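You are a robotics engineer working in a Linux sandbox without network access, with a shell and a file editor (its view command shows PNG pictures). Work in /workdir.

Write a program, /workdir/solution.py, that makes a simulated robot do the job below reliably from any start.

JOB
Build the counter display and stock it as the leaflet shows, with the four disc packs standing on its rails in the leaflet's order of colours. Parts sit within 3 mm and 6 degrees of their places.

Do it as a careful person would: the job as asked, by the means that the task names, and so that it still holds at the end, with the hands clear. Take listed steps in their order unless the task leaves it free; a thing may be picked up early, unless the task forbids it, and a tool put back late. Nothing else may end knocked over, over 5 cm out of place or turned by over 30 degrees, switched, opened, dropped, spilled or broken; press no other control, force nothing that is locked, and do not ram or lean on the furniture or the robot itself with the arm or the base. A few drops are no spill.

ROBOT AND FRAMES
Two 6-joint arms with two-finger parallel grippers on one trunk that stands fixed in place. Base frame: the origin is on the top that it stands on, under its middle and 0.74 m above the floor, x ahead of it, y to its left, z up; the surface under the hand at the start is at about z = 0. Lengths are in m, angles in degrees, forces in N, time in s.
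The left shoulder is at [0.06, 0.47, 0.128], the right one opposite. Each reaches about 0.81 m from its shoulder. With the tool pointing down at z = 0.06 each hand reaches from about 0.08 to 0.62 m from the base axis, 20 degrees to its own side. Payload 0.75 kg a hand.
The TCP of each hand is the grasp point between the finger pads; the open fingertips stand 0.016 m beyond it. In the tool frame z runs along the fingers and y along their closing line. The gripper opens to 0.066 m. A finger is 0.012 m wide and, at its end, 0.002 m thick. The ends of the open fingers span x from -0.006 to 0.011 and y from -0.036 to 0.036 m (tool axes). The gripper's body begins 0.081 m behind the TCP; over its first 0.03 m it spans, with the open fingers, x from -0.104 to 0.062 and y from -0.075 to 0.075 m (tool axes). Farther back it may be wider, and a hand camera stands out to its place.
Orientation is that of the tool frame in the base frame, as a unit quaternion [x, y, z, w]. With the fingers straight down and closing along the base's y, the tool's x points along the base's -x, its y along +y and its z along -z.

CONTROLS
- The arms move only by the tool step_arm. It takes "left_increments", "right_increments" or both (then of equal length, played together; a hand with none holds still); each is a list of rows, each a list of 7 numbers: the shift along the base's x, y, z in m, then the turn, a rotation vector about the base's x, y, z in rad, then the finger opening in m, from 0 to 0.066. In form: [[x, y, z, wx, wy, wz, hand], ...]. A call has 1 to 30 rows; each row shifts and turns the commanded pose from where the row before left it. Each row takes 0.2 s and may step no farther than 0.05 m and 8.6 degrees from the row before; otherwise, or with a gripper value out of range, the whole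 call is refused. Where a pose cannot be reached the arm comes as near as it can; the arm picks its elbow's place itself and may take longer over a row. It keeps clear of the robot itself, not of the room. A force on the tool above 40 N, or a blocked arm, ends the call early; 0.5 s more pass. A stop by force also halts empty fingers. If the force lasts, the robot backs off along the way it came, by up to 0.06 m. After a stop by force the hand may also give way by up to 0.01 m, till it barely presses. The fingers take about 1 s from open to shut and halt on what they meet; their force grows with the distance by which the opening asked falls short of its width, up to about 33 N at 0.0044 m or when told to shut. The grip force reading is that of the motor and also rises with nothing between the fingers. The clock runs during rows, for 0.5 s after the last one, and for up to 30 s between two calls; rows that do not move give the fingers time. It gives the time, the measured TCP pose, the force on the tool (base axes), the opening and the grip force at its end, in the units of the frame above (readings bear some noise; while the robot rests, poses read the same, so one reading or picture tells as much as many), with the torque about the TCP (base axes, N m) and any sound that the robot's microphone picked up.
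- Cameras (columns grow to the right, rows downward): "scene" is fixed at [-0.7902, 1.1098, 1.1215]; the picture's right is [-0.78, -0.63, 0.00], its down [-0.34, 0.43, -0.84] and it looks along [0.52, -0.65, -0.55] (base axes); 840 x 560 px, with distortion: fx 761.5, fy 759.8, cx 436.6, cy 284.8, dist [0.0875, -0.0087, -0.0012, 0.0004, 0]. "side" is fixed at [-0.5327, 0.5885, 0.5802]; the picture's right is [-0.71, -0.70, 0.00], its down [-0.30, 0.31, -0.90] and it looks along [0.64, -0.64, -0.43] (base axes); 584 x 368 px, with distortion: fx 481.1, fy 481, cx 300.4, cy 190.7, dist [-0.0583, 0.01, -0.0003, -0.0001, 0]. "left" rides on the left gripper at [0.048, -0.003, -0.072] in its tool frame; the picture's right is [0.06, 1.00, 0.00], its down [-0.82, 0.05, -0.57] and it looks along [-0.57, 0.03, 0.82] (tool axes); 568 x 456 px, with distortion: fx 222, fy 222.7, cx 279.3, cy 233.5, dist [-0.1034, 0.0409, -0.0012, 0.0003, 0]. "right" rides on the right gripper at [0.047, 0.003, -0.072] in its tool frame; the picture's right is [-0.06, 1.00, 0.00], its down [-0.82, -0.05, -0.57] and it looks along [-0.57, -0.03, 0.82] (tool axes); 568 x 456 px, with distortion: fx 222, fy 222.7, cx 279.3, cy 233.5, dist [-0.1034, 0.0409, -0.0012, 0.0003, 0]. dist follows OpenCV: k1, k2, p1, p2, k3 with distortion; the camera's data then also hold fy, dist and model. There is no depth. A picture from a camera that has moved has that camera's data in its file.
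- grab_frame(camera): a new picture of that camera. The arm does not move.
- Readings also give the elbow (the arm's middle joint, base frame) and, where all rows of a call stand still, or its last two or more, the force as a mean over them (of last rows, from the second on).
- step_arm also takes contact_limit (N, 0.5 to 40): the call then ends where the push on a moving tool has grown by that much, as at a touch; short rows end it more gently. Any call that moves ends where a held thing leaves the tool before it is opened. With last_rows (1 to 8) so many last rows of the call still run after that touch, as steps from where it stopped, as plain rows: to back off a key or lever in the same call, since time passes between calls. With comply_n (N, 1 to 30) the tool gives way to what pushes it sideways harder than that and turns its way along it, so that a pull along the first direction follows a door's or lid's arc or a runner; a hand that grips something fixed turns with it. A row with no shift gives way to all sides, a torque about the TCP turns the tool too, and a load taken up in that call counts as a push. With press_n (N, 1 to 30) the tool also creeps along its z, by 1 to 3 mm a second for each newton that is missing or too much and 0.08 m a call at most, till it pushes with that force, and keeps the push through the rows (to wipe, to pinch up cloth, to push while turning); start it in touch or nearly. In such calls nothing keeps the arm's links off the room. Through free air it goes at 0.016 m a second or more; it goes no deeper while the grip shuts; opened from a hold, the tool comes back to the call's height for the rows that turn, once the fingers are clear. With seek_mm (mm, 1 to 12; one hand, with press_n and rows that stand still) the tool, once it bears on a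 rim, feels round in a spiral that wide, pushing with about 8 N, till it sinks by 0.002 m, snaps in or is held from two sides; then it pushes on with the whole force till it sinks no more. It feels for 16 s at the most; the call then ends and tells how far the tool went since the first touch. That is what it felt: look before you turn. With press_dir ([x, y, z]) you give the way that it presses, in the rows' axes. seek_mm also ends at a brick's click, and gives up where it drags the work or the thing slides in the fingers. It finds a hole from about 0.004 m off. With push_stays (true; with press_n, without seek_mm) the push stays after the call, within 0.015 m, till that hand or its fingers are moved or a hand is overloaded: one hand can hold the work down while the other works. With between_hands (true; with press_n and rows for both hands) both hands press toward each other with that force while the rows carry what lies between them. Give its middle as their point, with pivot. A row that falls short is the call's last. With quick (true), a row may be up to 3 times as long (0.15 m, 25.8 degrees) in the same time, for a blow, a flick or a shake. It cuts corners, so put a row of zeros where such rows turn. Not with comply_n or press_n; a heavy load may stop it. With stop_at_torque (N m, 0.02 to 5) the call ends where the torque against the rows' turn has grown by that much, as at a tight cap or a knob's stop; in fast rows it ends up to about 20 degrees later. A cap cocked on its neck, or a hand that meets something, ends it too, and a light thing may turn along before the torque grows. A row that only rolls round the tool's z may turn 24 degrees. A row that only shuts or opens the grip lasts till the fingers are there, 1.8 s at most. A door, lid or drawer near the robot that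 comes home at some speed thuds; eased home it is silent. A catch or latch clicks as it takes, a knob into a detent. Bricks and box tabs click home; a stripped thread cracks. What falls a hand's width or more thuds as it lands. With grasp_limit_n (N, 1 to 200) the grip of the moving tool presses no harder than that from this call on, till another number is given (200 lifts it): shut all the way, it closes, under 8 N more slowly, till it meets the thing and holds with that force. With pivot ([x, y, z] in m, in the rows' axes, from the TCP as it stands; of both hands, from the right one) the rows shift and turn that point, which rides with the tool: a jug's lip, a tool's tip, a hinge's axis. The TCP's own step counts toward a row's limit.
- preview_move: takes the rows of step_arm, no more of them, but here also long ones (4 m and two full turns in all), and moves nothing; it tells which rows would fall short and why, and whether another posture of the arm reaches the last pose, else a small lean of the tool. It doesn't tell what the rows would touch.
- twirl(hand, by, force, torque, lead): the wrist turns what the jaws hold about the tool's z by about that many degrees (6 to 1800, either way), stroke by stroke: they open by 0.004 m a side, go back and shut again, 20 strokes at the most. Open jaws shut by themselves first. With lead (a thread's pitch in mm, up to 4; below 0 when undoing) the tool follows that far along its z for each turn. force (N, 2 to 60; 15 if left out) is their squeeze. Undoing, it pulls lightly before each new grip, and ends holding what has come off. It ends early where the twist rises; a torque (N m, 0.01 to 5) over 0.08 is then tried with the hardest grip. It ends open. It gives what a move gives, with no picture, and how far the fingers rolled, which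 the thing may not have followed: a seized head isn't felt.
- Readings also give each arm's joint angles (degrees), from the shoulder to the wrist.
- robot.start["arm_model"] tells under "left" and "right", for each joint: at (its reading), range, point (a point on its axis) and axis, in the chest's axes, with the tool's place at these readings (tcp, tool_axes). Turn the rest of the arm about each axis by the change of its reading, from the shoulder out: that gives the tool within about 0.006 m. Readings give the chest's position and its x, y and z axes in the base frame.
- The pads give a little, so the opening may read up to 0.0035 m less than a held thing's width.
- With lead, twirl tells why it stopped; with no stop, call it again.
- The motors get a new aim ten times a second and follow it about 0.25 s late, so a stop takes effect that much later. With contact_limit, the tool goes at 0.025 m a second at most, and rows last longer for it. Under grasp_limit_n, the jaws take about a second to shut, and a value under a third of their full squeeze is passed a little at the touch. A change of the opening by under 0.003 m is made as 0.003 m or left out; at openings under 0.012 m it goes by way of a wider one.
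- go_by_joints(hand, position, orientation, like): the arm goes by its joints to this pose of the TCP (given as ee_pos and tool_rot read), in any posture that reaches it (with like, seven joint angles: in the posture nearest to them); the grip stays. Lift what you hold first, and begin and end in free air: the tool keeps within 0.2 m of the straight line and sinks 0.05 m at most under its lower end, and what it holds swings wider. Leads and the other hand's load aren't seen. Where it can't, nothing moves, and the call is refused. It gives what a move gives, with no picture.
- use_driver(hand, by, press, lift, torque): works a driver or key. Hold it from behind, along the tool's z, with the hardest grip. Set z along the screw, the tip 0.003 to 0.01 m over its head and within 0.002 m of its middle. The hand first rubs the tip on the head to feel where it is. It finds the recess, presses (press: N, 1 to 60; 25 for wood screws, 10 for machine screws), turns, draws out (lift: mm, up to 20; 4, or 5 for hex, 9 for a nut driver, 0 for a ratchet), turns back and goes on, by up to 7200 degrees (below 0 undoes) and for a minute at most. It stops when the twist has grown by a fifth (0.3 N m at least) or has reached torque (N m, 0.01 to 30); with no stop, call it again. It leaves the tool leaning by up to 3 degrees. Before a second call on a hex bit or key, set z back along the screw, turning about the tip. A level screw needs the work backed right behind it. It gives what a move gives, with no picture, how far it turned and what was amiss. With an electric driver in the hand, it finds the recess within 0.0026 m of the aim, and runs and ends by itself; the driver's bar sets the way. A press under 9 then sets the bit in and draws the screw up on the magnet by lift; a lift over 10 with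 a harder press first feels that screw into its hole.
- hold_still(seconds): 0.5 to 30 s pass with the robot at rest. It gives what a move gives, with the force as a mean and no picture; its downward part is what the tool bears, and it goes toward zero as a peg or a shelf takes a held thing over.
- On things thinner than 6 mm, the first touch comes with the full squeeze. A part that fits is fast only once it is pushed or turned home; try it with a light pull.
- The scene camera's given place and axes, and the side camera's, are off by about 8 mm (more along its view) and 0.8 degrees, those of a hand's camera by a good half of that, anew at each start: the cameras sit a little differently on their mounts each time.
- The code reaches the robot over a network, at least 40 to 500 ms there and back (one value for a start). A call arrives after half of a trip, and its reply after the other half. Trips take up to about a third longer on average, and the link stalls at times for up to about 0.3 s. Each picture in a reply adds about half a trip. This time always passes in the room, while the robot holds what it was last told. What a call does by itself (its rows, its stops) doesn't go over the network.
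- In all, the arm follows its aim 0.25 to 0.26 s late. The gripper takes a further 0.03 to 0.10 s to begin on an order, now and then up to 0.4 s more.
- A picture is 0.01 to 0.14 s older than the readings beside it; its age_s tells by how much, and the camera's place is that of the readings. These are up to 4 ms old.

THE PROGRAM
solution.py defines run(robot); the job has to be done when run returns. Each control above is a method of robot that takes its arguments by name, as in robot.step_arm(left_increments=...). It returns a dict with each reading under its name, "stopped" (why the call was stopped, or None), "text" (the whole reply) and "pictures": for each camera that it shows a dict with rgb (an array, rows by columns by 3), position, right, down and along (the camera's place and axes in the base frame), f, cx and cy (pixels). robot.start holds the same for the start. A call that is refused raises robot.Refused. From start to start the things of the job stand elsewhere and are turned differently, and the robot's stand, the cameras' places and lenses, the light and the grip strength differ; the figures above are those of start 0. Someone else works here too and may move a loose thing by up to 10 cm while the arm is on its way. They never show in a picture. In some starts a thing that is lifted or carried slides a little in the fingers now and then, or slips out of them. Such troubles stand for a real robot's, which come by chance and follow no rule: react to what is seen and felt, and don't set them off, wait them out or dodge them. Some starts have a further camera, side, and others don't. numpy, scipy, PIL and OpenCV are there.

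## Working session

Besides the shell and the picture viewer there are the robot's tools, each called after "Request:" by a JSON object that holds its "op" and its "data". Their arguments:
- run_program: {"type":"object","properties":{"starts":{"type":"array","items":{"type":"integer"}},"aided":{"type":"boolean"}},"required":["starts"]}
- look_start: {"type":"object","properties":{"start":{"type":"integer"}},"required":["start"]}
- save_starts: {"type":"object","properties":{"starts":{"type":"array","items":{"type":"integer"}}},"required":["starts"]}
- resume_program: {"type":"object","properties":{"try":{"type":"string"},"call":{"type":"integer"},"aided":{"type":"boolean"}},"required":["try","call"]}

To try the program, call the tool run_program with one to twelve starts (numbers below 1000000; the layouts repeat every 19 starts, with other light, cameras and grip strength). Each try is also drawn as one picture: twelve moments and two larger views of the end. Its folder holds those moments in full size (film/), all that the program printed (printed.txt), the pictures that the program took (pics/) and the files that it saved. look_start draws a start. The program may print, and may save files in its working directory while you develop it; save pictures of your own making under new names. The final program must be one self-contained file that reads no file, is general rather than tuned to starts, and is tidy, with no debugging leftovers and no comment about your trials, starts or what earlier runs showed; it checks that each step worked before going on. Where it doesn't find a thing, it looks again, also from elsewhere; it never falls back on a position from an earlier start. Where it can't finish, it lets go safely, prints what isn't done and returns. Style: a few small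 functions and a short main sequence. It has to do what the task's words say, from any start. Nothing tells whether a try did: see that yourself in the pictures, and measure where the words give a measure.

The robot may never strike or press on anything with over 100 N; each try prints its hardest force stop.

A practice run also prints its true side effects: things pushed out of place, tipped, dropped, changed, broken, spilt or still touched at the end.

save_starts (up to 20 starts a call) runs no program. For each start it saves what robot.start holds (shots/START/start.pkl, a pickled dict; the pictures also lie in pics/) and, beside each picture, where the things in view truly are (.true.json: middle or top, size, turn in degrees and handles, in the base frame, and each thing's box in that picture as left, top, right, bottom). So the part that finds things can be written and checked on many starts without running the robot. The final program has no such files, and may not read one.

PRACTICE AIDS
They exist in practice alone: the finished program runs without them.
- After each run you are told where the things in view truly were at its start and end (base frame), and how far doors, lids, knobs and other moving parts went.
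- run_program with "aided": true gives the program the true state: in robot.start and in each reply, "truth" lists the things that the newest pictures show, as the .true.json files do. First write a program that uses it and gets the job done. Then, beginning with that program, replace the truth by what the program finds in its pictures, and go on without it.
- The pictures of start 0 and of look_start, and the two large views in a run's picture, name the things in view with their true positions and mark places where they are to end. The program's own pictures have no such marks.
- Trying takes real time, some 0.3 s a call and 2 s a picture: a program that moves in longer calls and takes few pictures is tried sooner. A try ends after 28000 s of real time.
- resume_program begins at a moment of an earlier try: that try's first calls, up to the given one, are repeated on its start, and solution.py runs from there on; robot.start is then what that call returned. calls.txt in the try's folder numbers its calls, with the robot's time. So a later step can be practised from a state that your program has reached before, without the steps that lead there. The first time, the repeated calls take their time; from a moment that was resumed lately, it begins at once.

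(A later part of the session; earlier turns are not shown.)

```bash
cd /workdir && sed -n 561,1080p solution.py
```

```text
            self.load.pose = self.tool @ inv(self.grip)

    @property
    def tool(self):
        return self.model.tool(self.joints)

    def holds(self, width):
        """Whether the shut fingers stand as far apart as a thing of this width would keep them."""
        return max(0.4 * width, 0.95 * width - 0.004) < self.opening < 1.05 * width + 0.002

    def look(self):
        reply = self.robot.grab_frame(camera=self.name)
        return Picture(self, self.joints, self.opening, reply["pictures"][self.name]["rgb"])

    def limbs(self, joints):
        upper = self.model.stand @ turn("z", joints[0]) @ turn("y", joints[1])
        return [Thing("arm", UPPER_LIMB, upper), Thing("arm", LIMB, upper @ shift(z=UPPER_ARM) @ turn("y", joints[2]))]

    def body(self, joints, opening):
        return self.limbs(joints) + hand_things(self.model.tool(joints), opening)

    def cargo(self):
        """Points on the load, in the tool frame."""
        return carry(inv(self.grip), self.load.shape.points[::4]) if self.load else np.zeros((0, 3))

    def clearance(self, joints, opening, things, load=np.zeros((0, 3))):
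        """How far the hand, the forearm and a load's points stay from the table, the arm itself and these things."""
        upper, fore = self.limbs(joints)
        hand = carry(self.model.tool(joints), np.vstack([hand_points(opening), load]))
        points = np.vstack([hand, carry(fore.pose, LIMB_POINTS)])
        return distance(points, things, min(points[:, 2].min() + 0.006, distance(hand, [upper], 0.07) - 0.04))

    def rows(self, aims, speed):
        """Rows, each short enough, that run the joints' aims through these values."""
        rows, last = [], forward(self.aim)
        for aim in aims:
            count = np.abs((aim - self.aim) / [3.5, 3, 4, 7, 7, 7]).max()
            for joints in np.linspace(self.aim, aim, 5):
                rate = offset(inv(forward(joints)) @ forward(joints + (aim - self.aim) / 100)) * 100
                count = max(count, norm(rate[:3]) / 0.04, norm(rate[3:]) / (7.5 * DEG))
            for joints in np.linspace(self.aim, aim, int(count / speed) + 2)[1:]:
                T = forward(joints)
                rows.append([*(T[:3, 3] - last[:3, 3]), *offset(T @ inv(last))[3:], self.asked])
                last = T
            self.aim = aim
        return rows

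    def drive(self, aims, speed=1.0, rest=2):
        """Moves the joints' aims and rests; checks that the arm was not stopped and still holds its load."""
        rows = self.rows(aims, speed) + [[0] * 6 + [self.asked]] * rest
        for i in range(0, len(rows), 30):
            reply = self.robot.step_arm(**{self.name + "_increments": np.array(rows[i:i + 30]).tolist()})
            for arm in self.both:
                arm.read(reply)
            if reply["stopped"] or "out of reach" in reply["text"]:
                self.aim, self.side, self.force = self.joints + sag(self.joints), np.zeros(6), np.zeros(3)
                self.anchor()
                raise Trouble(f"the {self.name} arm was stopped: {reply['stopped'] or 'out of reach'}")
        if self.load and not self.holds(self.chosen.width):
            raise Trouble(f"the {self.load.name} slipped out of the fingers")

    def follow(self, path, speed=1.0, rest=2, force=np.zeros(3)):
        """Leads the joints along a path, allowing for their sag and play, and builds up a force on the way."""
        aims, last = [], self.joints
        for joints, push in zip(path, np.linspace(self.force, force, len(path) + 1)[1:]):
            levers = np.array([self.model.tool(joints + 0.01 * e) - self.model.tool(joints) for e in np.eye(6)])
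            torques = levers[:, :3, 3] @ push / (0.01 * DEG)
            self.side = np.clip(self.side + (joints - last) / 0.15, -1, 1)
            aims.append(joints + sag(joints) + self.trim + PLAY * self.side + torques / STIFFNESS)
            last = joints
        self.force = force
        self.drive(aims, speed, rest)

    def anchor(self):
        """Sets the robot's commanded pose to the joints' aims, from which all rows are counted."""
        T = self.shoulder @ forward(self.aim)
        with contextlib.suppress(self.robot.Refused):
            self.read(self.robot.go_by_joints(hand=self.name, position=T[:3, 3].tolist(), like=self.posture,
                                              orientation=Rotation.from_matrix(T[:3, :3]).as_quat().tolist()))

    def grasp(self, opening):
        self.asked = opening
        self.drive([], rest=4)

    def slide(self, *goals, speed=1.0, force=np.zeros(3)):
        """Moves the tool along straight lines."""
        self.follow([q for a, b in zip((self.tool, *goals), goals) for q in self.line(a, b)], speed, 2, force)

    def settle(self, tool, within=0.0012):
        """Brings the tool to a pose in free air, trimming the joints' aims by what they miss."""
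        self.slide(tool)
        for _ in range(5):
            error = offset(inv(tool) @ self.tool)
            if norm(error * [1, 1, 1, 0.08, 0.08, 0.08]) < within:
                return
            self.trim = np.clip(self.trim + 0.5 * (self.model.joints(tool) - self.joints), -1.5, 1.5)
            self.slide(tool)

    def line(self, start, goal):
        """Joint angles along the straight line between two poses of the tool."""
        step = np.r_[goal[:3, 3] - start[:3, 3], offset(goal @ inv(start))[3:]]
        count = int(max(norm(step[:3]) / 0.004, norm(step[3:]) / (2.5 * DEG))) + 1
        return [self.model.joints(pose(place=start[:3, 3]) @ nudge(step * s) @ pose(start[:3, :3]))
                for s in np.arange(1, count + 1) / count]

    def arches(self, start, goal):
        """Paths in joint space: plain arches from low to high, then ever more crooked ones."""
        def raised(joints, height, tuck):
            T = self.model.tool(joints)
            T[:2, 3] -= tuck * unit(T[:2, 3] - self.shoulder[:2, 3])
            T[2, 3] = max(T[2, 3], height)
            return self.model.joints(T)

        for crook, tuck, height in itertools.product(range(16), (0, 0.06, 0.14), (0.15, 0.2, 0.25, 0.3)):
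            vias = [raised(start, height, 0), raised(start, height, tuck),
                    raised(goal, height, tuck), raised(goal, height, 0)]
            vias += np.repeat(RANDOM.normal(size=(2, 6)), 2, 0) * crook * [1, 1, 1, 2, 2, 2]
            path = [start, *np.clip(vias, *(JOINT_LIMITS + [3, -3]).T), goal]
            yield [b for a, b in zip(path, path[1:]) if np.abs(b - a).max() > 0.01] or [goal]

    def route(self, start, goal, gap):
        """The first path along which the gap to other things stays wide, or else the one where it stays widest."""
        best, best_path, ends = -0.6, None, (gap(start), gap(goal))
        for path in self.arches(start, goal):
            steps = np.vstack([np.linspace(a, b, int(np.abs((b - a) / [2, 2, 3, 6, 6, 8]).max()) + 2)[1:]
                               for a, b in zip([start] + path, path)])
            places = np.array([self.model.tool(joints)[:3, 3] for joints in (start, *steps)])
            wanted = np.minimum(*[end + 0.15 * norm(places[1:] - places[i], axis=1)
                                  for i, end in zip((0, -1), ends)]).clip(None, 0.025)
            spare = 0
            for i in RANDOM.permutation(len(steps)):
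                spare = min(spare, (gap(steps[i]) - wanted[i]) / (abs(wanted[i]) + 0.005))
                if spare < best:
                    break
            if spare > best:
                best, best_path = spare, path
            if best > -0.12:
                break
        if not best_path:
            raise Trouble(f"no clear way for the {self.name} arm")
        return best_path


# ---------------------------------------------------------------- calibration

Sighting = collections.namedtuple("Sighting", "picture camera place weight")


def fit_arms(arms, base, sightings):
    """Fits the arms' errors and the base's place to sightings of the base; returns how far each of these misses."""
    first = base.pose

    def apply(values):
        for arm, errors in zip(arms, values[3:].reshape(-1, 18)):
            arm.model = Model(arm.shoulder, arm.mount, errors * ERROR_SIZES)
        base.pose = first @ shift(*values[:2]) @ turn("z", values[2])

    def misses(values):
        apply(values)
        return np.concatenate([values[3:]] + [
            weight @ offset(camera @ inv(p.arm.model.tool(p.joints) @ p.arm.model.mount) @ base.pose @ inv(seen))
            for p, camera, seen, weight in sightings])

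    values = np.zeros(3 + 18 * len(arms))
    for loss in ("soft_l1", "cauchy"):
        values = least_squares(misses, values, loss=loss, f_scale=2.0, max_nfev=30).x
    return np.abs(misses(values)[18 * len(arms):]).reshape(-1, 6).max(1)


def sight(picture, base, slack):
    """How well a picture shows the base, and the sighting: where it shows it, and the weight that this deserves."""
    covariance = (doubt(picture.camera, slack * spread(8, 8, 8, 3, 3, 3))
                  + doubt(base.pose, slack * spread(12, 12, 1, 0, 0, 5)))
    motion, match, sure = align([picture], [base], covariance, tries=int(20 + 180 * slack))
    weight = np.linalg.cholesky(inv(sure + doubt(picture.camera, spread(0.2, 0.2, 0.2, 0.08, 0.08, 0.08)))).T
    return match, Sighting(picture, picture.camera, motion @ base.pose, weight)


def calibrate(arms, base, pictures):
    """Fits the arms' errors ever more closely, and which way the base faces; returns whether the pictures agree."""
    for slack in (1.0, 0.3, 0.1):
        if slack == 0.3:
            ways = [Thing(base.name, base.shape, base.pose @ T) for T in WAYS_ROUND[BASE]]
            base.pose = max(ways, key=lambda way: sum(sight(p, way, slack)[0] for p in pictures)).pose
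        found = [sight(p, base, slack) for p in pictures]
        sightings = [sighting for match, sighting in found if match > 0.5]
        misses = fit_arms(arms, base, sightings)
        for picture in pictures:
            picture.place()
    return all(sum(s.picture.arm is arm and miss < 4 for s, miss in zip(sightings, misses)) >= 5 for arm in arms)


# ---------------------------------------------------------------- finding things

VOXEL = 0.006
CORNER, CELLS = np.array([-0.02, -0.64, 0.003]), np.array([110, 194, 22])
CENTRES = CORNER + VOXEL * np.indices(CELLS).reshape(3, -1).T
# Each colour's range of hue and of strength, as it differs from the table's.
HUES = {"walnut": (-52, -28, 0.14, 0.8), "beech": (-67, -46, 0.2, 0.8), "maroon": (-25, 20, 0.25, 0.9),
        "pink": (-26, 3, 0.2, 0.46), "yellow": (-92, -69, 0.25, 0.9), "green": (-150, -105, 0.18, 0.6)}
COLOURS = [*HUES, "white"]
PACK_COLOURS = ("pink", "yellow", "green", "white")
# Shares of a thing's edges that the pictures must show, and how far a thing may be from where it is thought to be.
FAIR, GOOD = 0.45, 0.62
SLIGHT, FLAT, LOOSE = spread(1, 1, 1, 0.3, 0.3, 0.3), spread(3, 3, 0, 0, 0, 2), spread(3, 3, 2, 4, 4, 4)
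# Poses of a thing that only its slots or notches tell apart.
WAYS_ROUND = {BASE: [np.eye(4), shift(y=-5) @ turn("z", 180)], SIGN: [np.eye(4), shift(z=60) @ turn("y", 180)]}


def table_tone(pictures):
    """The logarithm of the bare table's colour in one camera."""
    spots = RANDOM.uniform((0.08, -0.4, 0), (0.45, 0.4, 0), (800, 3))
    tones = np.log(np.vstack([p.sample(p.project(spots)[None])[0][p.shows(spots)] for p in pictures]).clip(0) + 5)
    tones = tones[tones[:, 0] - tones[:, 2] < 0.12]
    return np.median(tones - tones[:, 1:2], 0) + np.median(tones[:, 1])


def colour_masks(rgb, tone):
    """For each pixel: whether it has each of the colours, and last whether it is light enough to tell."""
    red, light, blue = np.moveaxis(np.log(rgb.clip(0) + 5) - tone, -1, 0)
    hue, strength = np.degrees(np.arctan2(blue - light, red - light)), np.hypot(blue - light, red - light)
    masks = [(hue > a) & (hue < b) & (strength > c) & (strength < d) for a, b, c, d in HUES.values()]
    masks.append((strength < 0.13) & (light > -0.55) & (light + 10 * (light - blue) > 0.42))
    telling = (light > -0.55) | (strength > 0.2)
    return np.stack([*masks, telling], -1) & telling[..., None]


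def vote(pictures, known=()):
    """For each voxel, how well the pictures agree on each colour there; what known things explain counts little."""
    total = np.zeros((2, len(CENTRES), len(COLOURS)), np.float32)
    for picture in pictures:
        masks = colour_masks(cv2.GaussianBlur(picture.rgb, (0, 0), 1.0), picture.arm.tone)
        weights = np.repeat(masks[..., -1:], len(COLOURS), 2).astype(np.float32)
        for thing in known:
            colours = slice(None) if thing.shape is LEAFLET else COLOURS.index(thing.colour)
            covered = picture.silhouette(thing)
            weights[covered, colours] = np.minimum(weights[covered, colours], 1 / len(pictures))
        local = carry(inv(picture.camera), CENTRES)
        ahead = np.flatnonzero((local[:, 2] > 0.04) & (norm(local, axis=1) < 0.6))
        pixels = picture.project(CENTRES[ahead]).round().astype(int)
        within = ((pixels >= 0) & (pixels < picture.size)).all(1)
        columns, rows = pixels[within].T
        total[:, ahead[within]] += np.stack([masks[..., :-1] * weights, weights])[:, rows, columns]
    return (total[0] / (total[1] + 1)) ** 2


def probes(things):
    """Points in and around a group in its first member's frame, with the colour and the weight of each."""
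    rows = []
    for thing in things:
        shape, place = thing.shape, inv(things[0].pose) @ thing.pose
        inner = RANDOM.uniform(shape.low, shape.high, (2000, 3))
        outer = RANDOM.uniform(shape.low - 0.02, shape.high + 0.02, (2000, 3))
        gaps = np.min([t.shape.distance(carry(inv(t.pose) @ thing.pose, outer))
                       for t in things if t.colour == thing.colour], 0)
        for points, weight in ((inner[shape.distance(inner) < 0], 1.0), (outer[(gaps > 0.01) & (gaps < 0.02)], -0.7)):
            points = points[:200 // len(things)]
            labelled = (shape is TAG) & (points[:, 2] > 0)
            rows += [[*p, COLOURS.index("white" if label else thing.colour), weight / len(points) / len(things)]
                     for p, label in zip(carry(place, points), labelled)]
    rows = np.array(rows)
    return rows[:, :3], rows[:, 3].astype(int), rows[:, 4]


def jostle(poses, sizes):
    """The poses, each shifted and turned at random."""
    steps, poses = RANDOM.normal(size=(len(poses), 6)) * sizes, poses.copy()
    poses[:, :3, :3] = Rotation.from_rotvec(steps[:, 3:]).as_matrix() @ poses[:, :3, :3]
    poses[:, :3, 3] += steps[:, :3]
    return poses


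def guesses(votes, points, colours, weights, rests):
    """Random poses of rest, each of which puts one of the inner probes where its colour has votes."""
    seeds = RANDOM.choice(np.flatnonzero(weights > 0), 12000 + 40 * len(rests))
    poses = jostle(np.array(rests)[RANDOM.integers(len(rests), size=len(seeds))], spread(0, 0, 0, 0, 0, 360))
    poses[:, :2, 3] = 0
    spots = np.einsum("nij,nj->ni", poses[:, :3, :3], points[seeds]) + poses[:, :3, 3]
    layers = (spots[:, 2] // VOXEL).astype(int).clip(0, CELLS[2] - 1)
    for colour, layer in set(zip(colours[seeds], layers)):
        these = (colours[seeds] == colour) & (layers == layer)
        chance = votes[layer::CELLS[2], colour].astype(float) ** 2 + 1e-12
        targets = RANDOM.choice(CENTRES[layer::CELLS[2], :2], these.sum(), p=chance / chance.sum())
        poses[these, :2, 3] = targets - spots[these, :2]
    return poses


def propose(votes, things, rests, slack, count=6):
    """The few poses of a group's first member at which the votes fit the group best, each with its merit."""
    points, colours, weights = probes(things)

    def score(poses):
        cells = ((points @ poses[:, :3, :3].transpose(0, 2, 1) + poses[:, None, :3, 3] - CORNER) / VOXEL).round()
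        counted = ((cells >= 0) & (cells < CELLS)).all(2) | (weights < 0)
        cells = np.ravel_multi_index(np.moveaxis(cells.astype(int), -1, 0), CELLS, mode="clip")
        return (votes[cells, colours] * counted) @ weights

    poses = guesses(votes, points, colours, weights, rests)
    poses = poses[np.argsort(-np.hstack([score(part) for part in np.array_split(poses, 20)]))[:len(poses) // 100]]
    for scale in np.geomspace(4, 0.5, 14):
        tried = np.stack([poses] + [jostle(poses, scale * slack) for _ in range(9)], 1)
        scores = score(tried.reshape(-1, 4, 4)).reshape(len(poses), -1)
        poses = tried[np.arange(len(poses)), scores.argmax(1)]
    chosen, shape = [], things[0].shape
    for place, merit in sorted(zip(poses, scores.max(1)), key=lambda pair: -pair[1]):
        gaps = [shape.distance(carry(inv(other) @ place, shape.points[::5])).max() for other, _ in chosen]
        if len(chosen) < count and min(gaps, default=1) > 0.012 * len(chosen):
            chosen.append((place, merit))
    return chosen


def best_pictures(pictures, things, others, count):
    """The pictures that show most of these things from nearest."""
    points = np.vstack([carry(t.pose, t.shape.points[::len(t.shape.points) // 40]) for t in things])
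    return sorted(pictures, key=lambda p: -p.shows(points + [0, 0, 0.001], others).mean()
                  / norm(p.camera[:3, 3] - things[0].middle))[:count]


def move(things, motion):
    """Moves things in the model of the bench."""
    for thing in things:
        thing.pose = motion @ thing.pose


def refine(pictures, things, sizes, others):
    """Moves things together to where the pictures show them nearby, and returns how well they match there."""
    motion, match, _ = align(pictures, things, doubt(pose(place=things[0].middle), sizes), others)
    if match > FAIR:
        move(things, motion)
    return match


def find(pictures, votes, things, rests, slack, others):
    """Moves a group to where its colours and edges fit the pictures best; returns how well its edges match there."""
    first = things[0]
    alike = [other for other in others if other.colour == first.colour]
    best_score, best_match, best_place = 0.0, 0.0, first.pose
    for width in (1, 2, 3):
        places = [(best_place, 0.3)] + propose(votes, things, rests, slack)
        for (place, merit), way in itertools.product(places, WAYS_ROUND.get(first.shape, [np.eye(4)])):
            move(things, place @ way @ inv(first.pose))
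            match = refine(best_pictures(pictures, things, others, 5), things, width * slack + SLIGHT, others)
            vacant = distance(carry(first.pose, first.shape.points), alike) > -0.004
            if vacant and merit > 0.12 and match + merit > best_score:
                best_score, best_match, best_place = match + merit, match, first.pose
        if best_match > GOOD:
            break
    move(things, best_place @ inv(first.pose))
    return best_match


def erase(votes, things):
    """Takes away the votes that these things account for."""
    for thing in things:
        local = carry(inv(thing.pose), CENTRES)
        near = np.flatnonzero(np.maximum(thing.shape.low - local, local - thing.shape.high).max(1) < 0.008)
        votes[near[thing.shape.distance(local[near]) < 0.008]] = 0


def read_order(pictures, panel, others):
    """The packs' colours from left to right in the leaflet's view from above."""
    tally = np.zeros((4, len(COLOURS) + 1))
    for picture in best_pictures(pictures, [panel], others, 4):
        for counts, x in zip(tally, STRIPES):
            points = carry(panel.pose, np.array([(x + dx, -1, z) for dx in (-1.5, 1.5) for z in range(54, 71, 2)]) * MM)
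            colours = picture.sample(picture.project(points)[None])[0][picture.shows(points, others)]
            counts += colour_masks(colours, picture.arm.tone).sum(0)
    tally[:, COLOURS.index("white")] = 0
    scores = {order: sum(counts[COLOURS.index(c)] / max(counts[-1], 1) for counts, c in zip(tally, order))
              for order in itertools.permutations(PACK_COLOURS)}
    order = max(scores, key=scores.get)
    if scores[order] < 1.5:
        raise Trouble("the leaflet's order of colours could not be read")
    return order


# ---------------------------------------------------------------- choosing grips

class Grip:
    """The tool's pose in a part's frame, the width that it holds and the openings for coming and going.

    A final grip can set the part in; a flat one takes it by its edges where it lies on its face.
    """

    def __init__(self, tool, width, cost, play, spare, final=False, flat=False):
        self.tool, self.width, self.cost, self.final, self.flat = tool, width * MM, cost, final, flat
        self.loose, self.snug = (width + play) * MM, (width + min(play, spare)) * MM


def grips(shape, width, closing, spots, tilts, liked=0, final=True, play=14, spare=8, bite=7):
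    """Grips across a part, the fingertips `bite` beyond one of the spots and tilted about their closing line."""
    found, across = [], {"x": turn("z", 90), "y": np.eye(4), "z": turn("x", 90)}[closing]
    for (rank, spot), tilt, flip in itertools.product(enumerate(spots), tilts, (0, 180)):
        tool = shift(*spot) @ across @ turn("y", tilt) @ DOWN @ turn("z", flip) @ shift(-5, 0, bite - 17)
        if shape.distance(carry(tool, PALM_POINTS)).min() > 0.01:
            found.append(Grip(tool, width, 0.1 * (rank > 0) + abs(tilt - liked) / 300, play, spare, final))
    return found


def edge_grips(shape, normal, closing, *spans):
    """Grips across the edges of a part that lies flat; each span is a width and its middle in the part's plane."""
    found, axes = [], np.eye(3)
    n, y = "xyz".index(normal), axes["xyz".index(closing)]
    for (width, *middle), face, flip, tilt in itertools.product(spans, (1, -1), (1, -1), (0, -20, 20, -40, 40)):
        tool = pose(np.c_[np.cross(flip * y, face * axes[n]), flip * y, face * axes[n]], np.insert(middle, n, 0) * MM)
        tool = tool @ shift(z=shape.high[n] / MM) @ turn("y", tilt) @ shift(-6, 0, -17)
        found.append(Grip(tool, width, 0.2 + abs(tilt) / 100, min(10, WIDE / MM - width), 6, flat=True))
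    return found


def spins(step):
    """The turns that leave a part looking the same: end for end, and in steps about its x."""
    return [turn("z", flip) @ turn("x", roll) for flip in (0, 180) for roll in range(0, 360, step)]


GRIPS = {
    BASE: grips(BASE, 18.2, "x", [(-110.9, 0, -2), (110.9, 0, -2)], range(-30, 31, 15), play=4.5),
    SIDE: [*grips(SIDE, 9, "x", [(0, -10, 16)], range(-70, 31, 10), -20),
           *grips(SIDE, 9, "x", [(0, 50, 78), (0, 50, 50), (0, -10, 20)], range(-90, 91, 15), final=False),
           *edge_grips(SIDE, "x", "y", (30, 50, 55), (30, 50, 80)),
           *edge_grips(SIDE, "x", "z", (47, -10, 8.5))],
    RAIL: [*grips(RAIL, 18, "y", [(0, 0, -1)], range(-45, 46, 15)),
           *grips(RAIL, 18, "y", [(-41.5, 0, -1), (41.5, 0, -1)], range(-60, 61, 15), final=False)],
    DISC: [*grips(DISC, 20, "x", [(0, 0, 19)], [0], play=12),
           *edge_grips(DISC, "x", "y", (60, 0, 21))],
    SIGN: [*grips(SIGN, 4, "y", [(0, 0, 42), (-30, 0, 42), (30, 0, 42)], range(-60, 61, 15)),
           *grips(SIGN, 4, "y", [(-65, 0, 42), (65, 0, 42)], range(-60, 61, 15), final=False),
           *edge_grips(SIGN, "y", "z", (60, -15, 30), (60, 15, 30), (60, -50, 30), (60, 50, 30))],
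    TAG: [*grips(TAG, 4, "y", [(0, 0, 18)], range(-20, 21, 10), play=10, spare=4),
          *grips(TAG, 4, "y", [(0, 0, -6)], (-135, -120, 120, 135, 180), final=False),
          *grips(TAG, 4, "y", [(-17, 0, 10)], (-90, -120), final=False),
          *grips(TAG, 4, "y", [(17, 0, 10)], (90, 120), final=False),
          *edge_grips(TAG, "y", "x", (44, 0, 12), (16, 0, -7)),
          *edge_grips(TAG, "y", "z", (41, 0, 5.5), (26, -15, 13), (26, 15, 13))]}
LIKENESSES = {BASE: [np.eye(4)], SIDE: [np.eye(4)], TAG: [np.eye(4)],
              RAIL: spins(15), DISC: spins(10), SIGN: spins(360)}
# How far (mm) each part is lifted to come clear, and how far back along the fingers a hand comes from and goes to.
HOVER = {BASE: 0, SIDE: 28, RAIL: 30, DISC: 28, SIGN: 44, TAG: 28}
BACK = shift(z=-50)
Hold = collections.namedtuple("Hold", "arm grip score place")
Way = collections.namedtuple("Way", "score first last meeting")


def ease(arm, stations, things):
    """How comfortably the arm takes these poses and openings: 1 at best, 0 where it cannot."""
    joints = np.array([arm.model.joints(tool) for tool, _ in stations])
    reach = min(1.0, min(margin(q) for q in joints) / 15, (joints[:, 2].min() - 10) / 35)
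    lean = 1 + stations[0][0][2, 2]
    if reach <= 0 or lean > 1.2 or np.ptp(joints, axis=0).max() > 60:
        return 0.0
    room = 1.0
    for q, (_, opening) in zip(joints, stations):
        room = min(room, (arm.clearance(q, opening, things) - 0.0015) / 0.008) if room > 0 else 0.0
    return reach * math.sqrt(max(room, 0)) * (1 - 0.25 * lean)


def entry(shape):
    """The pose, from its place, at which a part is let go. The tag, too short for the fingers, drops the last bit."""
    return shift(z=-4) @ turn("x", 9) @ shift(z=15) if shape is TAG else np.eye(4)


def best_hold(arm, grip, part, place, things, setting):
    """An arm's grip on a part at a place, in the most comfortable of the part's like poses there."""
    best, opening = Hold(arm, grip, 0.0, place), grip.snug if setting else grip.loose
    for likeness in LIKENESSES[part.shape]:
        tool = (place @ entry(part.shape) if setting else place) @ likeness @ grip.tool
        if (1 - grip.cost) * (0.75 - 0.25 * tool[2, 2]) > best.score:
            stations = [(tool, opening), (tool @ shift(z=-25), opening), (tool @ BACK, opening),
                        (shift(z=HOVER[part.shape]) @ tool, grip.width)]
            score = (1 - grip.cost) * ease(arm, stations, things)
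            if score > best.score:
                best = Hold(arm, grip, score, place @ likeness)
    return best


def holds(arms, part, place, things, setting):
    """All holds that can set a part in at a place, or that can pick it up from there or have done so."""
    holding = [Hold(arm, arm.chosen, 1.0, place) for arm in arms if arm.load is part and not setting]
    found = holding or [best_hold(arm, grip, part, place, things, setting)
                        for arm in arms for grip in GRIPS[part.shape] if grip.final or not setting]
    return [hold for hold in found if hold.score > 0]


def meeting(part, giver, taker, likeness, things):
    """A score and a pose in the air at which the part can pass from one hold to the other."""
    first, second = giver.grip.tool, likeness @ taker.grip.tool
    apart = min(distance(carry(b, hand_points(taker.grip.loose)), hand_things(a, giver.grip.loose))
                for a, b in ((first, second), (first @ BACK, second), (first, second @ BACK)))
    upright = pose(Rotation.align_vectors([[0, 0, -1], [0, giver.arm.shoulder[1, 3], 0]],
                                          [unit(first[:3, 2] + second[:3, 2]), second[:3, 2] - first[:3, 2]],
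                                          [np.inf, 1])[0].as_matrix())
    best = 0.0, None
    for _ in range(30 * int(apart > 0.005)):
        place = shift(*RANDOM.uniform((200, -130, 120), (380, 130, 260))) \
            @ nudge(spread(0, 0, 0, 20, 20, 35) * RANDOM.normal(size=6)) @ upright
        score = min(1.0, (apart - 0.005) / 0.01) * (1 - place[2, 3])
        for hold, tool, other, far in ((giver, first, taker, second), (taker, second, giver, first)):
            if score > best[0]:
                score *= ease(hold.arm, [(place @ tool, WIDE), (place @ tool @ BACK, WIDE)],
                              things + other.arm.limbs(other.arm.model.joints(place @ far)))
        if score > best[0] and min(carry(place, part.shape.points)[:, 2].min(),
                                   distance(carry(place, part.shape.points[::6]), things)) > 0.025:
            best = score, place
    return best


def plan(picks, sets, part, things):
    """The best way from a hold that picks a part up to one that sets it in: the same, or the other arm's."""
    ways = [Way(a.score * b.score, a, b, None) for a in picks for b in sets if a.arm is b.arm and a.grip is b.grip]
    best = max(ways, key=lambda way: way.score, default=Way(0.0, None, None, None))
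    passes = [(a, b, likeness) for a in picks for b in sets if a.arm is not b.arm for likeness in LIKENESSES[part.shape]
              if -0.85 < a.grip.tool[:3, 2] @ (likeness @ b.grip.tool)[:3, 2] < 0.85]
    passes.sort(key=lambda pair: -pair[0].score * pair[1].score * RANDOM.uniform(0.6, 1))
    for a, b, likeness in passes[:400]:
        if 0.25 * a.score * b.score > best.score:
            score, place = meeting(part, a, b, likeness, things)
            best = max(best, Way(0.4 * a.score * b.score * score, a, b, (place, likeness)), key=lambda way: way.score)
    return best
```

```bash
cd /workdir && sed -n 1081,1500p solution.py
```

```text
def relay(arms, picks, sets, part, things):
    """A way that only passes the part to a hold from which the other arm can take it back in a better one."""
    for grip in sorted(GRIPS[part.shape], key=lambda grip: grip.cost + RANDOM.uniform(0, 0.3)):
        for arm in arms:
            between = [Hold(arm, grip, 1.0, None)]
            way = plan([hold for hold in picks if hold.arm is not arm], between, part, things)
            if way.score > 0.02 and plan(between, sets, part, things).score > 0.02:
                return way
    return None


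def workability(arms, base_pose, jobs, things, least=0.0):
    """How well the worst of the jobs can be done with the base at a pose; gives up below `least`."""
    worst = 1.0
    for part, place, picks, built in jobs:
        display = [Thing("base", BASE, base_pose)] + [Thing("part", shape, base_pose @ at) for shape, at in built]
        sets = holds(arms, part, base_pose @ place, things + display, True)
        passing = 0.0 if part.shape is TAG else 0.3
        scores = [a.score * b.score * (a.grip is b.grip if a.arm is b.arm else passing) for a in picks for b in sets]
        worst = min(worst, max(scores, default=0.0))
        if worst <= least:
            break
    return worst


def drags(base, hold, things, count=400):
    """Paths, grown at random, along which a hold can drag the base clear of everything."""
    def at(step):
        return shift(*step[:2]) @ base.pose @ turn("z", step[2] / 2)

    def within_reach(step):
        tool = at(step) @ hold.grip.tool
        return ease(hold.arm, [(tool, hold.grip.loose), (tool @ BACK, hold.grip.loose)], things) > 0.3

    rim = base.shape.points[base.shape.points[:, 2] < -0.001][::2]
    rim = np.vstack([rim + [0, 0, z] for z in (0.002, 0.02)])
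    paths, room = [np.zeros((1, 3))], distance(carry(base.pose, rim), things)
    for _ in range(count * 4):
        towards = RANDOM.uniform(-200, 200, 3)
        path = min(paths, key=lambda path: norm(path[-1] - towards))
        step = path[-1] + 18 * unit(towards - path[-1])
        wanted = min(0.014, room + 0.002 * (len(path) - 1))
        if len(paths) < count and distance(carry(at(step), rim), things) > wanted and within_reach(step):
            paths.append(np.vstack([path, step]))
    return [[at(step) for step in path[1:]] for path in paths[1:]]


# ---------------------------------------------------------------- the bench and what is on it

# The space in which a thing that is not yet found may stand, and where the cameras look: first, and to either side.
UNKNOWN = Thing("unknown", Shape(None, slab("xyz", 0, 145, -100, 720, -700, 700),
                                 slab("xyz", 0, 270, 450, 720, -700, 700), step=500), np.eye(4))
MIDDLE = (0.29, 0.01, 0)
SPOTS = ((0.5, 0, 0.1), (0.46, 0.28, 0), (0.3, 0.38, 0), (0.15, 0.25, 0), (0.14, 0, 0))


class Bench:
    """The arms, the things around them, the groups of these that are still to be found, and the job's steps."""

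    def __init__(self, robot):
        self.arms = []
        self.arms += [Arm(robot, "left", 470, self.arms), Arm(robot, "right", -470, self.arms)]
        self.tent = Thing("leaflet's back", TENT, shift(z=-500))
        self.fixed = [Thing("mast", MAST, np.eye(4)), Thing("wall", WALL, np.eye(4)), self.tent,
                      Thing("stand", STAND, shift(60, 470)), Thing("stand", STAND, shift(60, -470))]
        self.things = [Thing("base", BASE, shift(z=22))]
        self.lost, self.steps = [[self.base]], []

    @property
    def base(self):
        return self.things[0]

    @property
    def free(self):
        return [arm for arm in self.arms if not arm.load]

    def look(self):
        return [arm.look() for arm in self.arms]

    def other(self, arm):
        return self.arms[arm is self.arms[0]]

    def named(self, name):
        return [thing for thing in self.things if thing.name == name]

    def group(self, carrier):
        return [carrier] + [thing for thing in self.things if thing.carrier is carrier]

    def hands(self):
        return [thing for arm in self.arms for thing in arm.body(arm.joints, arm.opening)]

    def without(self, *left_out):
        """All things whose place is known, but for these."""
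        return [thing for thing in self.things + self.fixed if thing not in sum(self.lost, list(left_out))]

    def unknown(self):
        """The space to keep out of while something may be anywhere."""
        return [UNKNOWN] if self.lost else []

    def around(self, arm, *left_out):
        """All that one arm has to keep clear of, and that may hide something from its camera."""
        other = self.other(arm)
        return self.without(arm.load, *left_out) + other.body(other.joints, other.opening)

    def travel(self, arm, joints):
        """Takes an arm and its load to these joint angles, clear of everything."""
        things, load, arm.trim = self.around(arm) + self.unknown(), arm.cargo(), np.zeros(6)
        arm.follow(arm.route(arm.joints, joints, lambda q: arm.clearance(q, max(arm.opening, arm.asked), things, load)),
                   0.6 if arm.load else 1.0, rest=3)

    def park(self, arm):
        if np.abs(arm.joints - arm.home).max() > 5:
            self.travel(arm, arm.home)

    def rest(self):
        """Parks both arms; one that the other has boxed in goes second."""
        for arm in self.arms:
            with contextlib.suppress(Trouble):
                self.park(arm)
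        for arm in self.arms:
            self.park(arm)

    def views(self, arm, target, distances, count, avoid=()):
        """Joint angles, drawn at random, at which the hand is in the clear and its camera faces the target."""
        found, things = [], self.around(arm) + self.unknown() + list(avoid)
        for _ in range(40 * count):
            yaw, pitch, roll, far = RANDOM.uniform((-180, -30, -20, distances[0]), (180, 45, 20, distances[1]))
            tool = turn("z", yaw) @ turn("y", -pitch) @ turn("x", roll) @ DOWN
            tool[:3, 3] = target - tool[:3, :3] @ (arm.mount[:3, 3] + far * np.array([-0.35, 0, 0.94]))
            joints = arm.model.joints(tool)
            if len(found) < count and margin(joints) > 10 and arm.clearance(joints, WIDE, things) > 0.025:
                found.append(joints)
        return found

    def tour(self, arm, targets, distances, each):
        """Pictures of each target from postures that differ as much as may be."""
        self.park(self.other(arm))
        stops, pictures, arm.asked = [], [], WIDE
        for target in targets:
            choice, chosen = np.array(self.views(arm, np.array(target), distances, 12 * each)), [0]
            while len(chosen) < min(each, len(choice)):
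                chosen.append(norm((choice[:, None] - choice[chosen]) * [1, 1, 1, 1, 1, 0.5], axis=2).min(1).argmax())
            stops += [choice[i] for i in chosen if i < len(choice)]
        while stops:
            joints = stops.pop(np.argmin([np.abs((q - arm.joints) / [1, 1, 1, 2, 2, 2]).max() for q in stops]))
            try:
                self.travel(arm, joints)
                pictures.append(arm.look())
            except Trouble as trouble:
                print(f"A view was left out: {trouble}.")
        return pictures

    def survey(self, spots):
        """Pictures of these spots on the left, and of their mirror images on the right."""
        return [picture for arm in self.free for picture in self.tour(
            arm, np.array(spots) * [1, np.sign(arm.shoulder[1, 3]), 1], (0.27, 0.36), 2)]

    def circle(self, target, each):
        """Pictures of one spot from all around, by each free hand."""
        return [picture for arm in self.free for picture in self.tour(arm, [(*target[:2], 0.02)], (0.22, 0.34), each)]

    def watch(self, arm, things, choice, avoid=()):
        """Brings a hand's camera to the one of so many views that tells most about these things."""
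        others, prior = self.around(arm, *things), inv(doubt(things[0].pose, LOOSE))

        def worth(joints):
            pixels, _, rates = edge_terms(View(arm, joints, WIDE), things, others, 2000)
            rates = rates[np.unique(pixels // 4, axis=0, return_index=True)[1]]
            return np.linalg.slogdet(rates.T @ rates / 4 + prior)[1]

        arm.asked, middle = WIDE, np.mean([thing.middle for thing in things], 0)
        views = self.views(arm, middle, (0.15, 0.28), choice, avoid)
        views += self.views(arm, middle, (0.28, 0.34), choice - len(views), avoid)
        for joints in sorted(views, key=worth)[::-1][:3]:
            with contextlib.suppress(Trouble):
                return self.travel(arm, joints)


def get_bearings(bench):
    """Finds the base, and from it the arms' errors; returns the pictures."""
    for arm in bench.arms:
        bench.park(arm)
        arm.anchor()
    base, target = bench.base, MIDDLE
    for _ in range(4):
        pictures = bench.circle(target, 7)
        for arm in bench.arms:
            arm.tone = table_tone([picture for picture in pictures if picture.arm is arm])
        base.pose = propose(vote(pictures), [base], [shift(z=22)], FLAT)[0][0]
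        if calibrate(bench.arms, base, pictures):
            return pictures
        target = base.middle
    raise Trouble("the base was not found")


def supplies():
    """The other things of the job in groups that stand together, each with its carrier first."""
    def carried(carrier, *parts):
        return [carrier] + [Thing(name, shape, place, carrier=carrier) for name, shape, place in parts]

    leaning = shift(z=5) @ turn("x", -29.3)
    return [carried(Thing("plan", PLAN, leaning), ("leaflet", LEAFLET, leaning)),
            carried(Thing("rack", RACK, shift(z=20)),
                    ("side", SIDE, shift(-55, 0, 20)), ("side", SIDE, shift(0, 0, 20)), ("tag", TAG, shift(52, 0, 20))),
            carried(Thing("sign rest", SIGN_REST, np.eye(4)), ("sign", SIGN, shift(z=5))),
            carried(Thing("rail rest", RAIL_REST, np.eye(4)),
                    ("rail", RAIL, shift(0, -26, 19)), ("rail", RAIL, shift(0, 26, 19))),
            [Thing("pack rest", PACK_REST, np.eye(4))],
            *[[Thing("pack", DISC, shift(z=35), colour)] for colour in PACK_COLOURS]]


LYING = {SIDE: [turn("y", angle) for angle in (0, 90, -90)], RAIL: [np.eye(4)], DISC: [np.eye(4), turn("y", 90)],
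         SIGN: [np.eye(4), turn("x", 90)], TAG: [turn("x", 90), *[turn("y", angle) for angle in (0, 90, 180)]]}


def ways_to_lie(thing):
    """The heights and leans at which a thing may have come to rest, and how loosely these are meant."""
    if thing.shape not in LYING:
        return [thing.pose], FLAT
    ways = []
    for way, lean, floor, _ in itertools.product(LYING[thing.shape], (0, 10, 25), (0, 0, 0.02), range(40)):
        way = nudge(spread(0, 0, 0, lean, lean, 0) * RANDOM.normal(size=6)) @ way
        ways.append(pose(place=(0, 0, floor - carry(way, thing.shape.points)[:, 2].min())) @ way)
    return ways, LOOSE


def search(bench, pictures, reach=1.0):
    """Finds all that is lost, first within reach of where it was; looks again from elsewhere for what does not show."""
    for attempt in range(3):
        if attempt:
            pictures = bench.survey((MIDDLE, *SPOTS)) + (pictures if attempt > 1 else [])
        votes = None
        for group in list(bench.lost):
            if votes is None:
                votes = vote(pictures, bench.without(*bench.fixed))
                erase(votes, bench.without())
            near = norm(CENTRES[:, :2] - group[0].middle[:2], axis=1, keepdims=True) < reach + attempt
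            if find(pictures, votes * near, group, *ways_to_lie(group[0]), bench.without(*bench.fixed)) > FAIR + 0.05:
                bench.lost.remove(group)
                erase(votes, group)
                if group[0].shape is PLAN:
                    bench.tent.pose, votes = group[0].pose @ turn("x", 29.3) @ shift(z=-5), None
        if not bench.lost:
            return pictures
    raise Trouble("not found: " + ", ".join(group[0].name for group in bench.lost))


def take_stock(bench):
    """Finds all the things of the job; returns the leaflet's order of colours."""
    pictures = get_bearings(bench)
    bench.lost = supplies()
    bench.things += sum(bench.lost, [])
    pictures, panel = search(bench, pictures + bench.survey(SPOTS)), bench.named("plan")[0]
    for _ in range(3):
        with contextlib.suppress(Trouble):
            return read_order(pictures, panel, bench.without(*bench.group(panel)))
        pictures = [picture for arm in bench.arms for picture in bench.tour(arm, [panel.middle], (0.18, 0.3), 3)]
    raise Trouble("the leaflet's order of colours could not be read")


# ---------------------------------------------------------------- handling parts

LEAN = 12
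PRESS = np.array([0, 0, -2.0])
# A tab's leading corners; how far it tips lengthwise; its depths and leans, and the depth that each must reach.
TABS = {SIDE: ([turn("z", a) @ shift(4.5, 0, -15) for a in (0, 180)], 0,
               [(4, LEAN, 1.5), (5, 0, 3), (10, 0, 7), (15, 0, 11)]),
        TAG: ([turn("z", -90) @ np.diag([1, s, 1, 1]) @ shift(2, 6.5, -15) for s in (1, -1)], 10,
              [(5, 8, 2), (8, 6, 3.5)])}
# The height at which a part meets its opening, and the half length and half width of that.
OPENINGS = {RAIL: (21, 2.5, 3), DISC: (14, 3, 4), SIGN: (38, 1.4, 1.1)}


def close_on(arm, part, place, grip):
    """Slides the open fingers over a part and shuts them."""
    tool = place @ grip.tool
    arm.settle(tool @ shift(z=-32), 0.0015)
    arm.slide(tool, force=PRESS * (grip.flat and part.middle[2] < 0.06))
    arm.grasp(0.0)
    error = offset(inv(tool) @ arm.tool)
    if not arm.holds(grip.width):
        arm.grasp(grip.loose)
        raise Trouble(f"the fingers missed the {part.name}")
    arm.load, arm.chosen, arm.grip, part.carrier = part, grip, grip.tool @ nudge(error * [1, 0, 1, 0, 1, 0]), None


def let_go(arm):
    """Takes the strain out of the arm, opens the fingers and draws them back."""
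    arm.load, arm.side = None, np.zeros(6)
    arm.slide(arm.tool)
    away = arm.tool @ BACK
    arm.grasp(arm.chosen.snug)
    arm.slide(away)


def take(bench, part, hold):
    """Grips a part where it stands."""
    arm, grip = hold.arm, hold.grip
    bench.park(bench.other(arm))
    part.pose, arm.asked = hold.place, grip.loose
    bench.travel(arm, arm.model.joints(part.pose @ grip.tool @ BACK))
    pictures = [arm.look()]
    for thing, sizes in ((part.carrier or part, spread(4, 4, 0.5, 0.4, 0.4, 2)),
                         (part, spread(1.5, 1.5, 0.3, 1, 1, 1))):
        match = refine(pictures, bench.group(thing), sizes, bench.around(arm, *bench.group(thing)))
        if match < FAIR:
            raise Missing(thing)
    close_on(arm, part, part.pose, grip)


def pick(bench, part, hold):
    """Grips a part and lifts it clear."""
    take(bench, part, hold)
    hold.arm.slide(shift(z=HOVER[part.shape]) @ hold.arm.tool, speed=0.5)


def push_home(bench, part, hold):
    """Grips a part that stands high in its slots and pushes it down."""
    take(bench, part, hold)
    hold.arm.slide(shift(z=-4) @ hold.arm.tool, speed=0.5, force=PRESS)
    let_go(hold.arm)


def miss(part, goal):
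    """How far the farthest point of a part lies from where it belongs."""
    points = carry(inv(goal) @ part.pose, part.shape.points[::5])
    return np.abs(part.shape.distance(points)).max()


def caught(part, goal):
    """Whether a part is the sign, with the posts in its notches. Pulled out again, it may take a side with it."""
    return part.shape is SIGN and miss(part, goal) < 0.012


def realign(pictures, things, frame, firm, loose, others, drifts=()):
    """The match and the motion of things that may have slid; searches farther and wider till the match is good."""
    best, still = (0.0, np.eye(4)), np.eye(4)
    for start, slack, handicap in ((still, 1, 0), (still, 3, 0.06), *[(T, 2, 0.07) for T in drifts], (still, 8, 0.12)):
        motion, match, _ = align(pictures, copies(things, start), doubt(frame, firm + slack * loose), others)
        if match - handicap > best[0]:
            best = match - handicap, motion @ start
        if best[0] > GOOD + 0.06:
            break
    return best


def see_grip(bench, arm, pictures):
    """Sees how the part lies in the fingers, between which it may have sunk."""
    part, down = arm.load, arm.tool[:3, [0, 2]] @ -arm.tool[2, [0, 2]]
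    match, motion = realign(pictures, [part], arm.tool @ shift(5, 0, 10), spread(0, 1, 0, 1, 0, 1),
                            spread(1.5, 0, 1.5, 0, 2.5, 0), bench.without(part) + bench.hands(),
                            [shift(*down * depth) for depth in (9, 17, 25, 33)])
    if match < FAIR:
        raise Trouble(f"the {part.name} was not seen in the fingers")
    part.pose = motion @ part.pose
    arm.grip = inv(part.pose) @ arm.tool


def see_display(bench, pictures):
    """Sees where the display stands, and corrects each picture's camera by what it shows of it."""
    display = bench.group(bench.base)
    frame = [thing for thing in display if thing.shape is not DISC]
    others = bench.without(*frame) + bench.hands()
    match, motion = realign(pictures, frame, bench.base.pose, spread(0, 0, 0.3, 0.1, 0.1, 0),
                            spread(2, 2, 0, 0, 0, 1), others)
    moved = copies(frame, motion)
    fits = [align([p], moved, doubt(p.camera, spread(1.3, 1.3, 1.3, 0.3, 0.3, 0.3)), others, 20) for p in pictures]
    if max(match for _, match, _ in fits) < FAIR + 0.05 or miss(moved[0], bench.base.pose) > 0.015:
        raise Missing(bench.base)
    move(display, motion)
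    for picture, (error, match, _) in zip(pictures, fits):
        if match > FAIR:
            picture.camera = inv(error) @ picture.camera
    return pictures


def hand_over(bench, giver, taker, place, likeness):
    """Passes the held part from one hold to the other at a place in the air."""
    part, grip = giver.arm.load, taker.grip
    bench.park(taker.arm)
    bench.travel(giver.arm, giver.arm.model.joints(place @ giver.arm.grip))
    taker.arm.asked = grip.loose
    bench.travel(taker.arm, taker.arm.model.joints(part.pose @ likeness @ grip.tool @ BACK))
    see_grip(bench, giver.arm, bench.look())
    close_on(taker.arm, part, part.pose @ likeness, grip)
    let_go(giver.arm)
    bench.park(giver.arm)


def lay_down(bench, arm):
    """Lowers the held part onto a free spot of the table, well away from where any lost thing was, and lets it go."""
    lost = sum(bench.lost, [])
    things = bench.around(arm) + lost
    for x, y, yaw in RANDOM.uniform((120, -350, -180), (480, 350, 180), (2000, 3)):
        tool = shift(x, y) @ turn("z", yaw) @ pose(arm.tool[:3, :3])
        points = carry(tool @ inv(arm.grip), arm.load.shape.points[::3])
        raised = pose(place=(0, 0, -points[:, 2].min()))
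        tool, points = raised @ tool, carry(raised, points)
        free = distance(points, things) > 0.025 and distance(points, lost, 0.1) > 0.06
        if free and ease(arm, [(tool, WIDE), (tool @ BACK, WIDE)], things) > 0.2:
            bench.travel(arm, arm.model.joints(shift(z=50) @ tool))
            arm.slide(tool, speed=0.5)
            return let_go(arm)
    raise Trouble(f"there is no room to lay the {arm.load.name} down")


def leaned(corner, tip, x=0, y=0, depth=0, lean=LEAN, yaw=0):
    """The pose, from its place, of a part that leans about a corner of its tab."""
    return (corner @ shift(x, y * tip / 10, 15 - depth) @ turn("z", yaw) @ turn("y", lean)
            @ turn("x", -tip * (lean == LEAN)) @ inv(corner))


def tuck_in(bench, arm, goal):
    """Leans a part so that a corner of its tab finds the slot, draws that corner to the wall and rights the part."""
    corners, tip, stages = TABS[arm.load.shape]

    def at(*stage):
        return goal @ leaned(corner, tip, *stage) @ arm.grip

    scores = []
```

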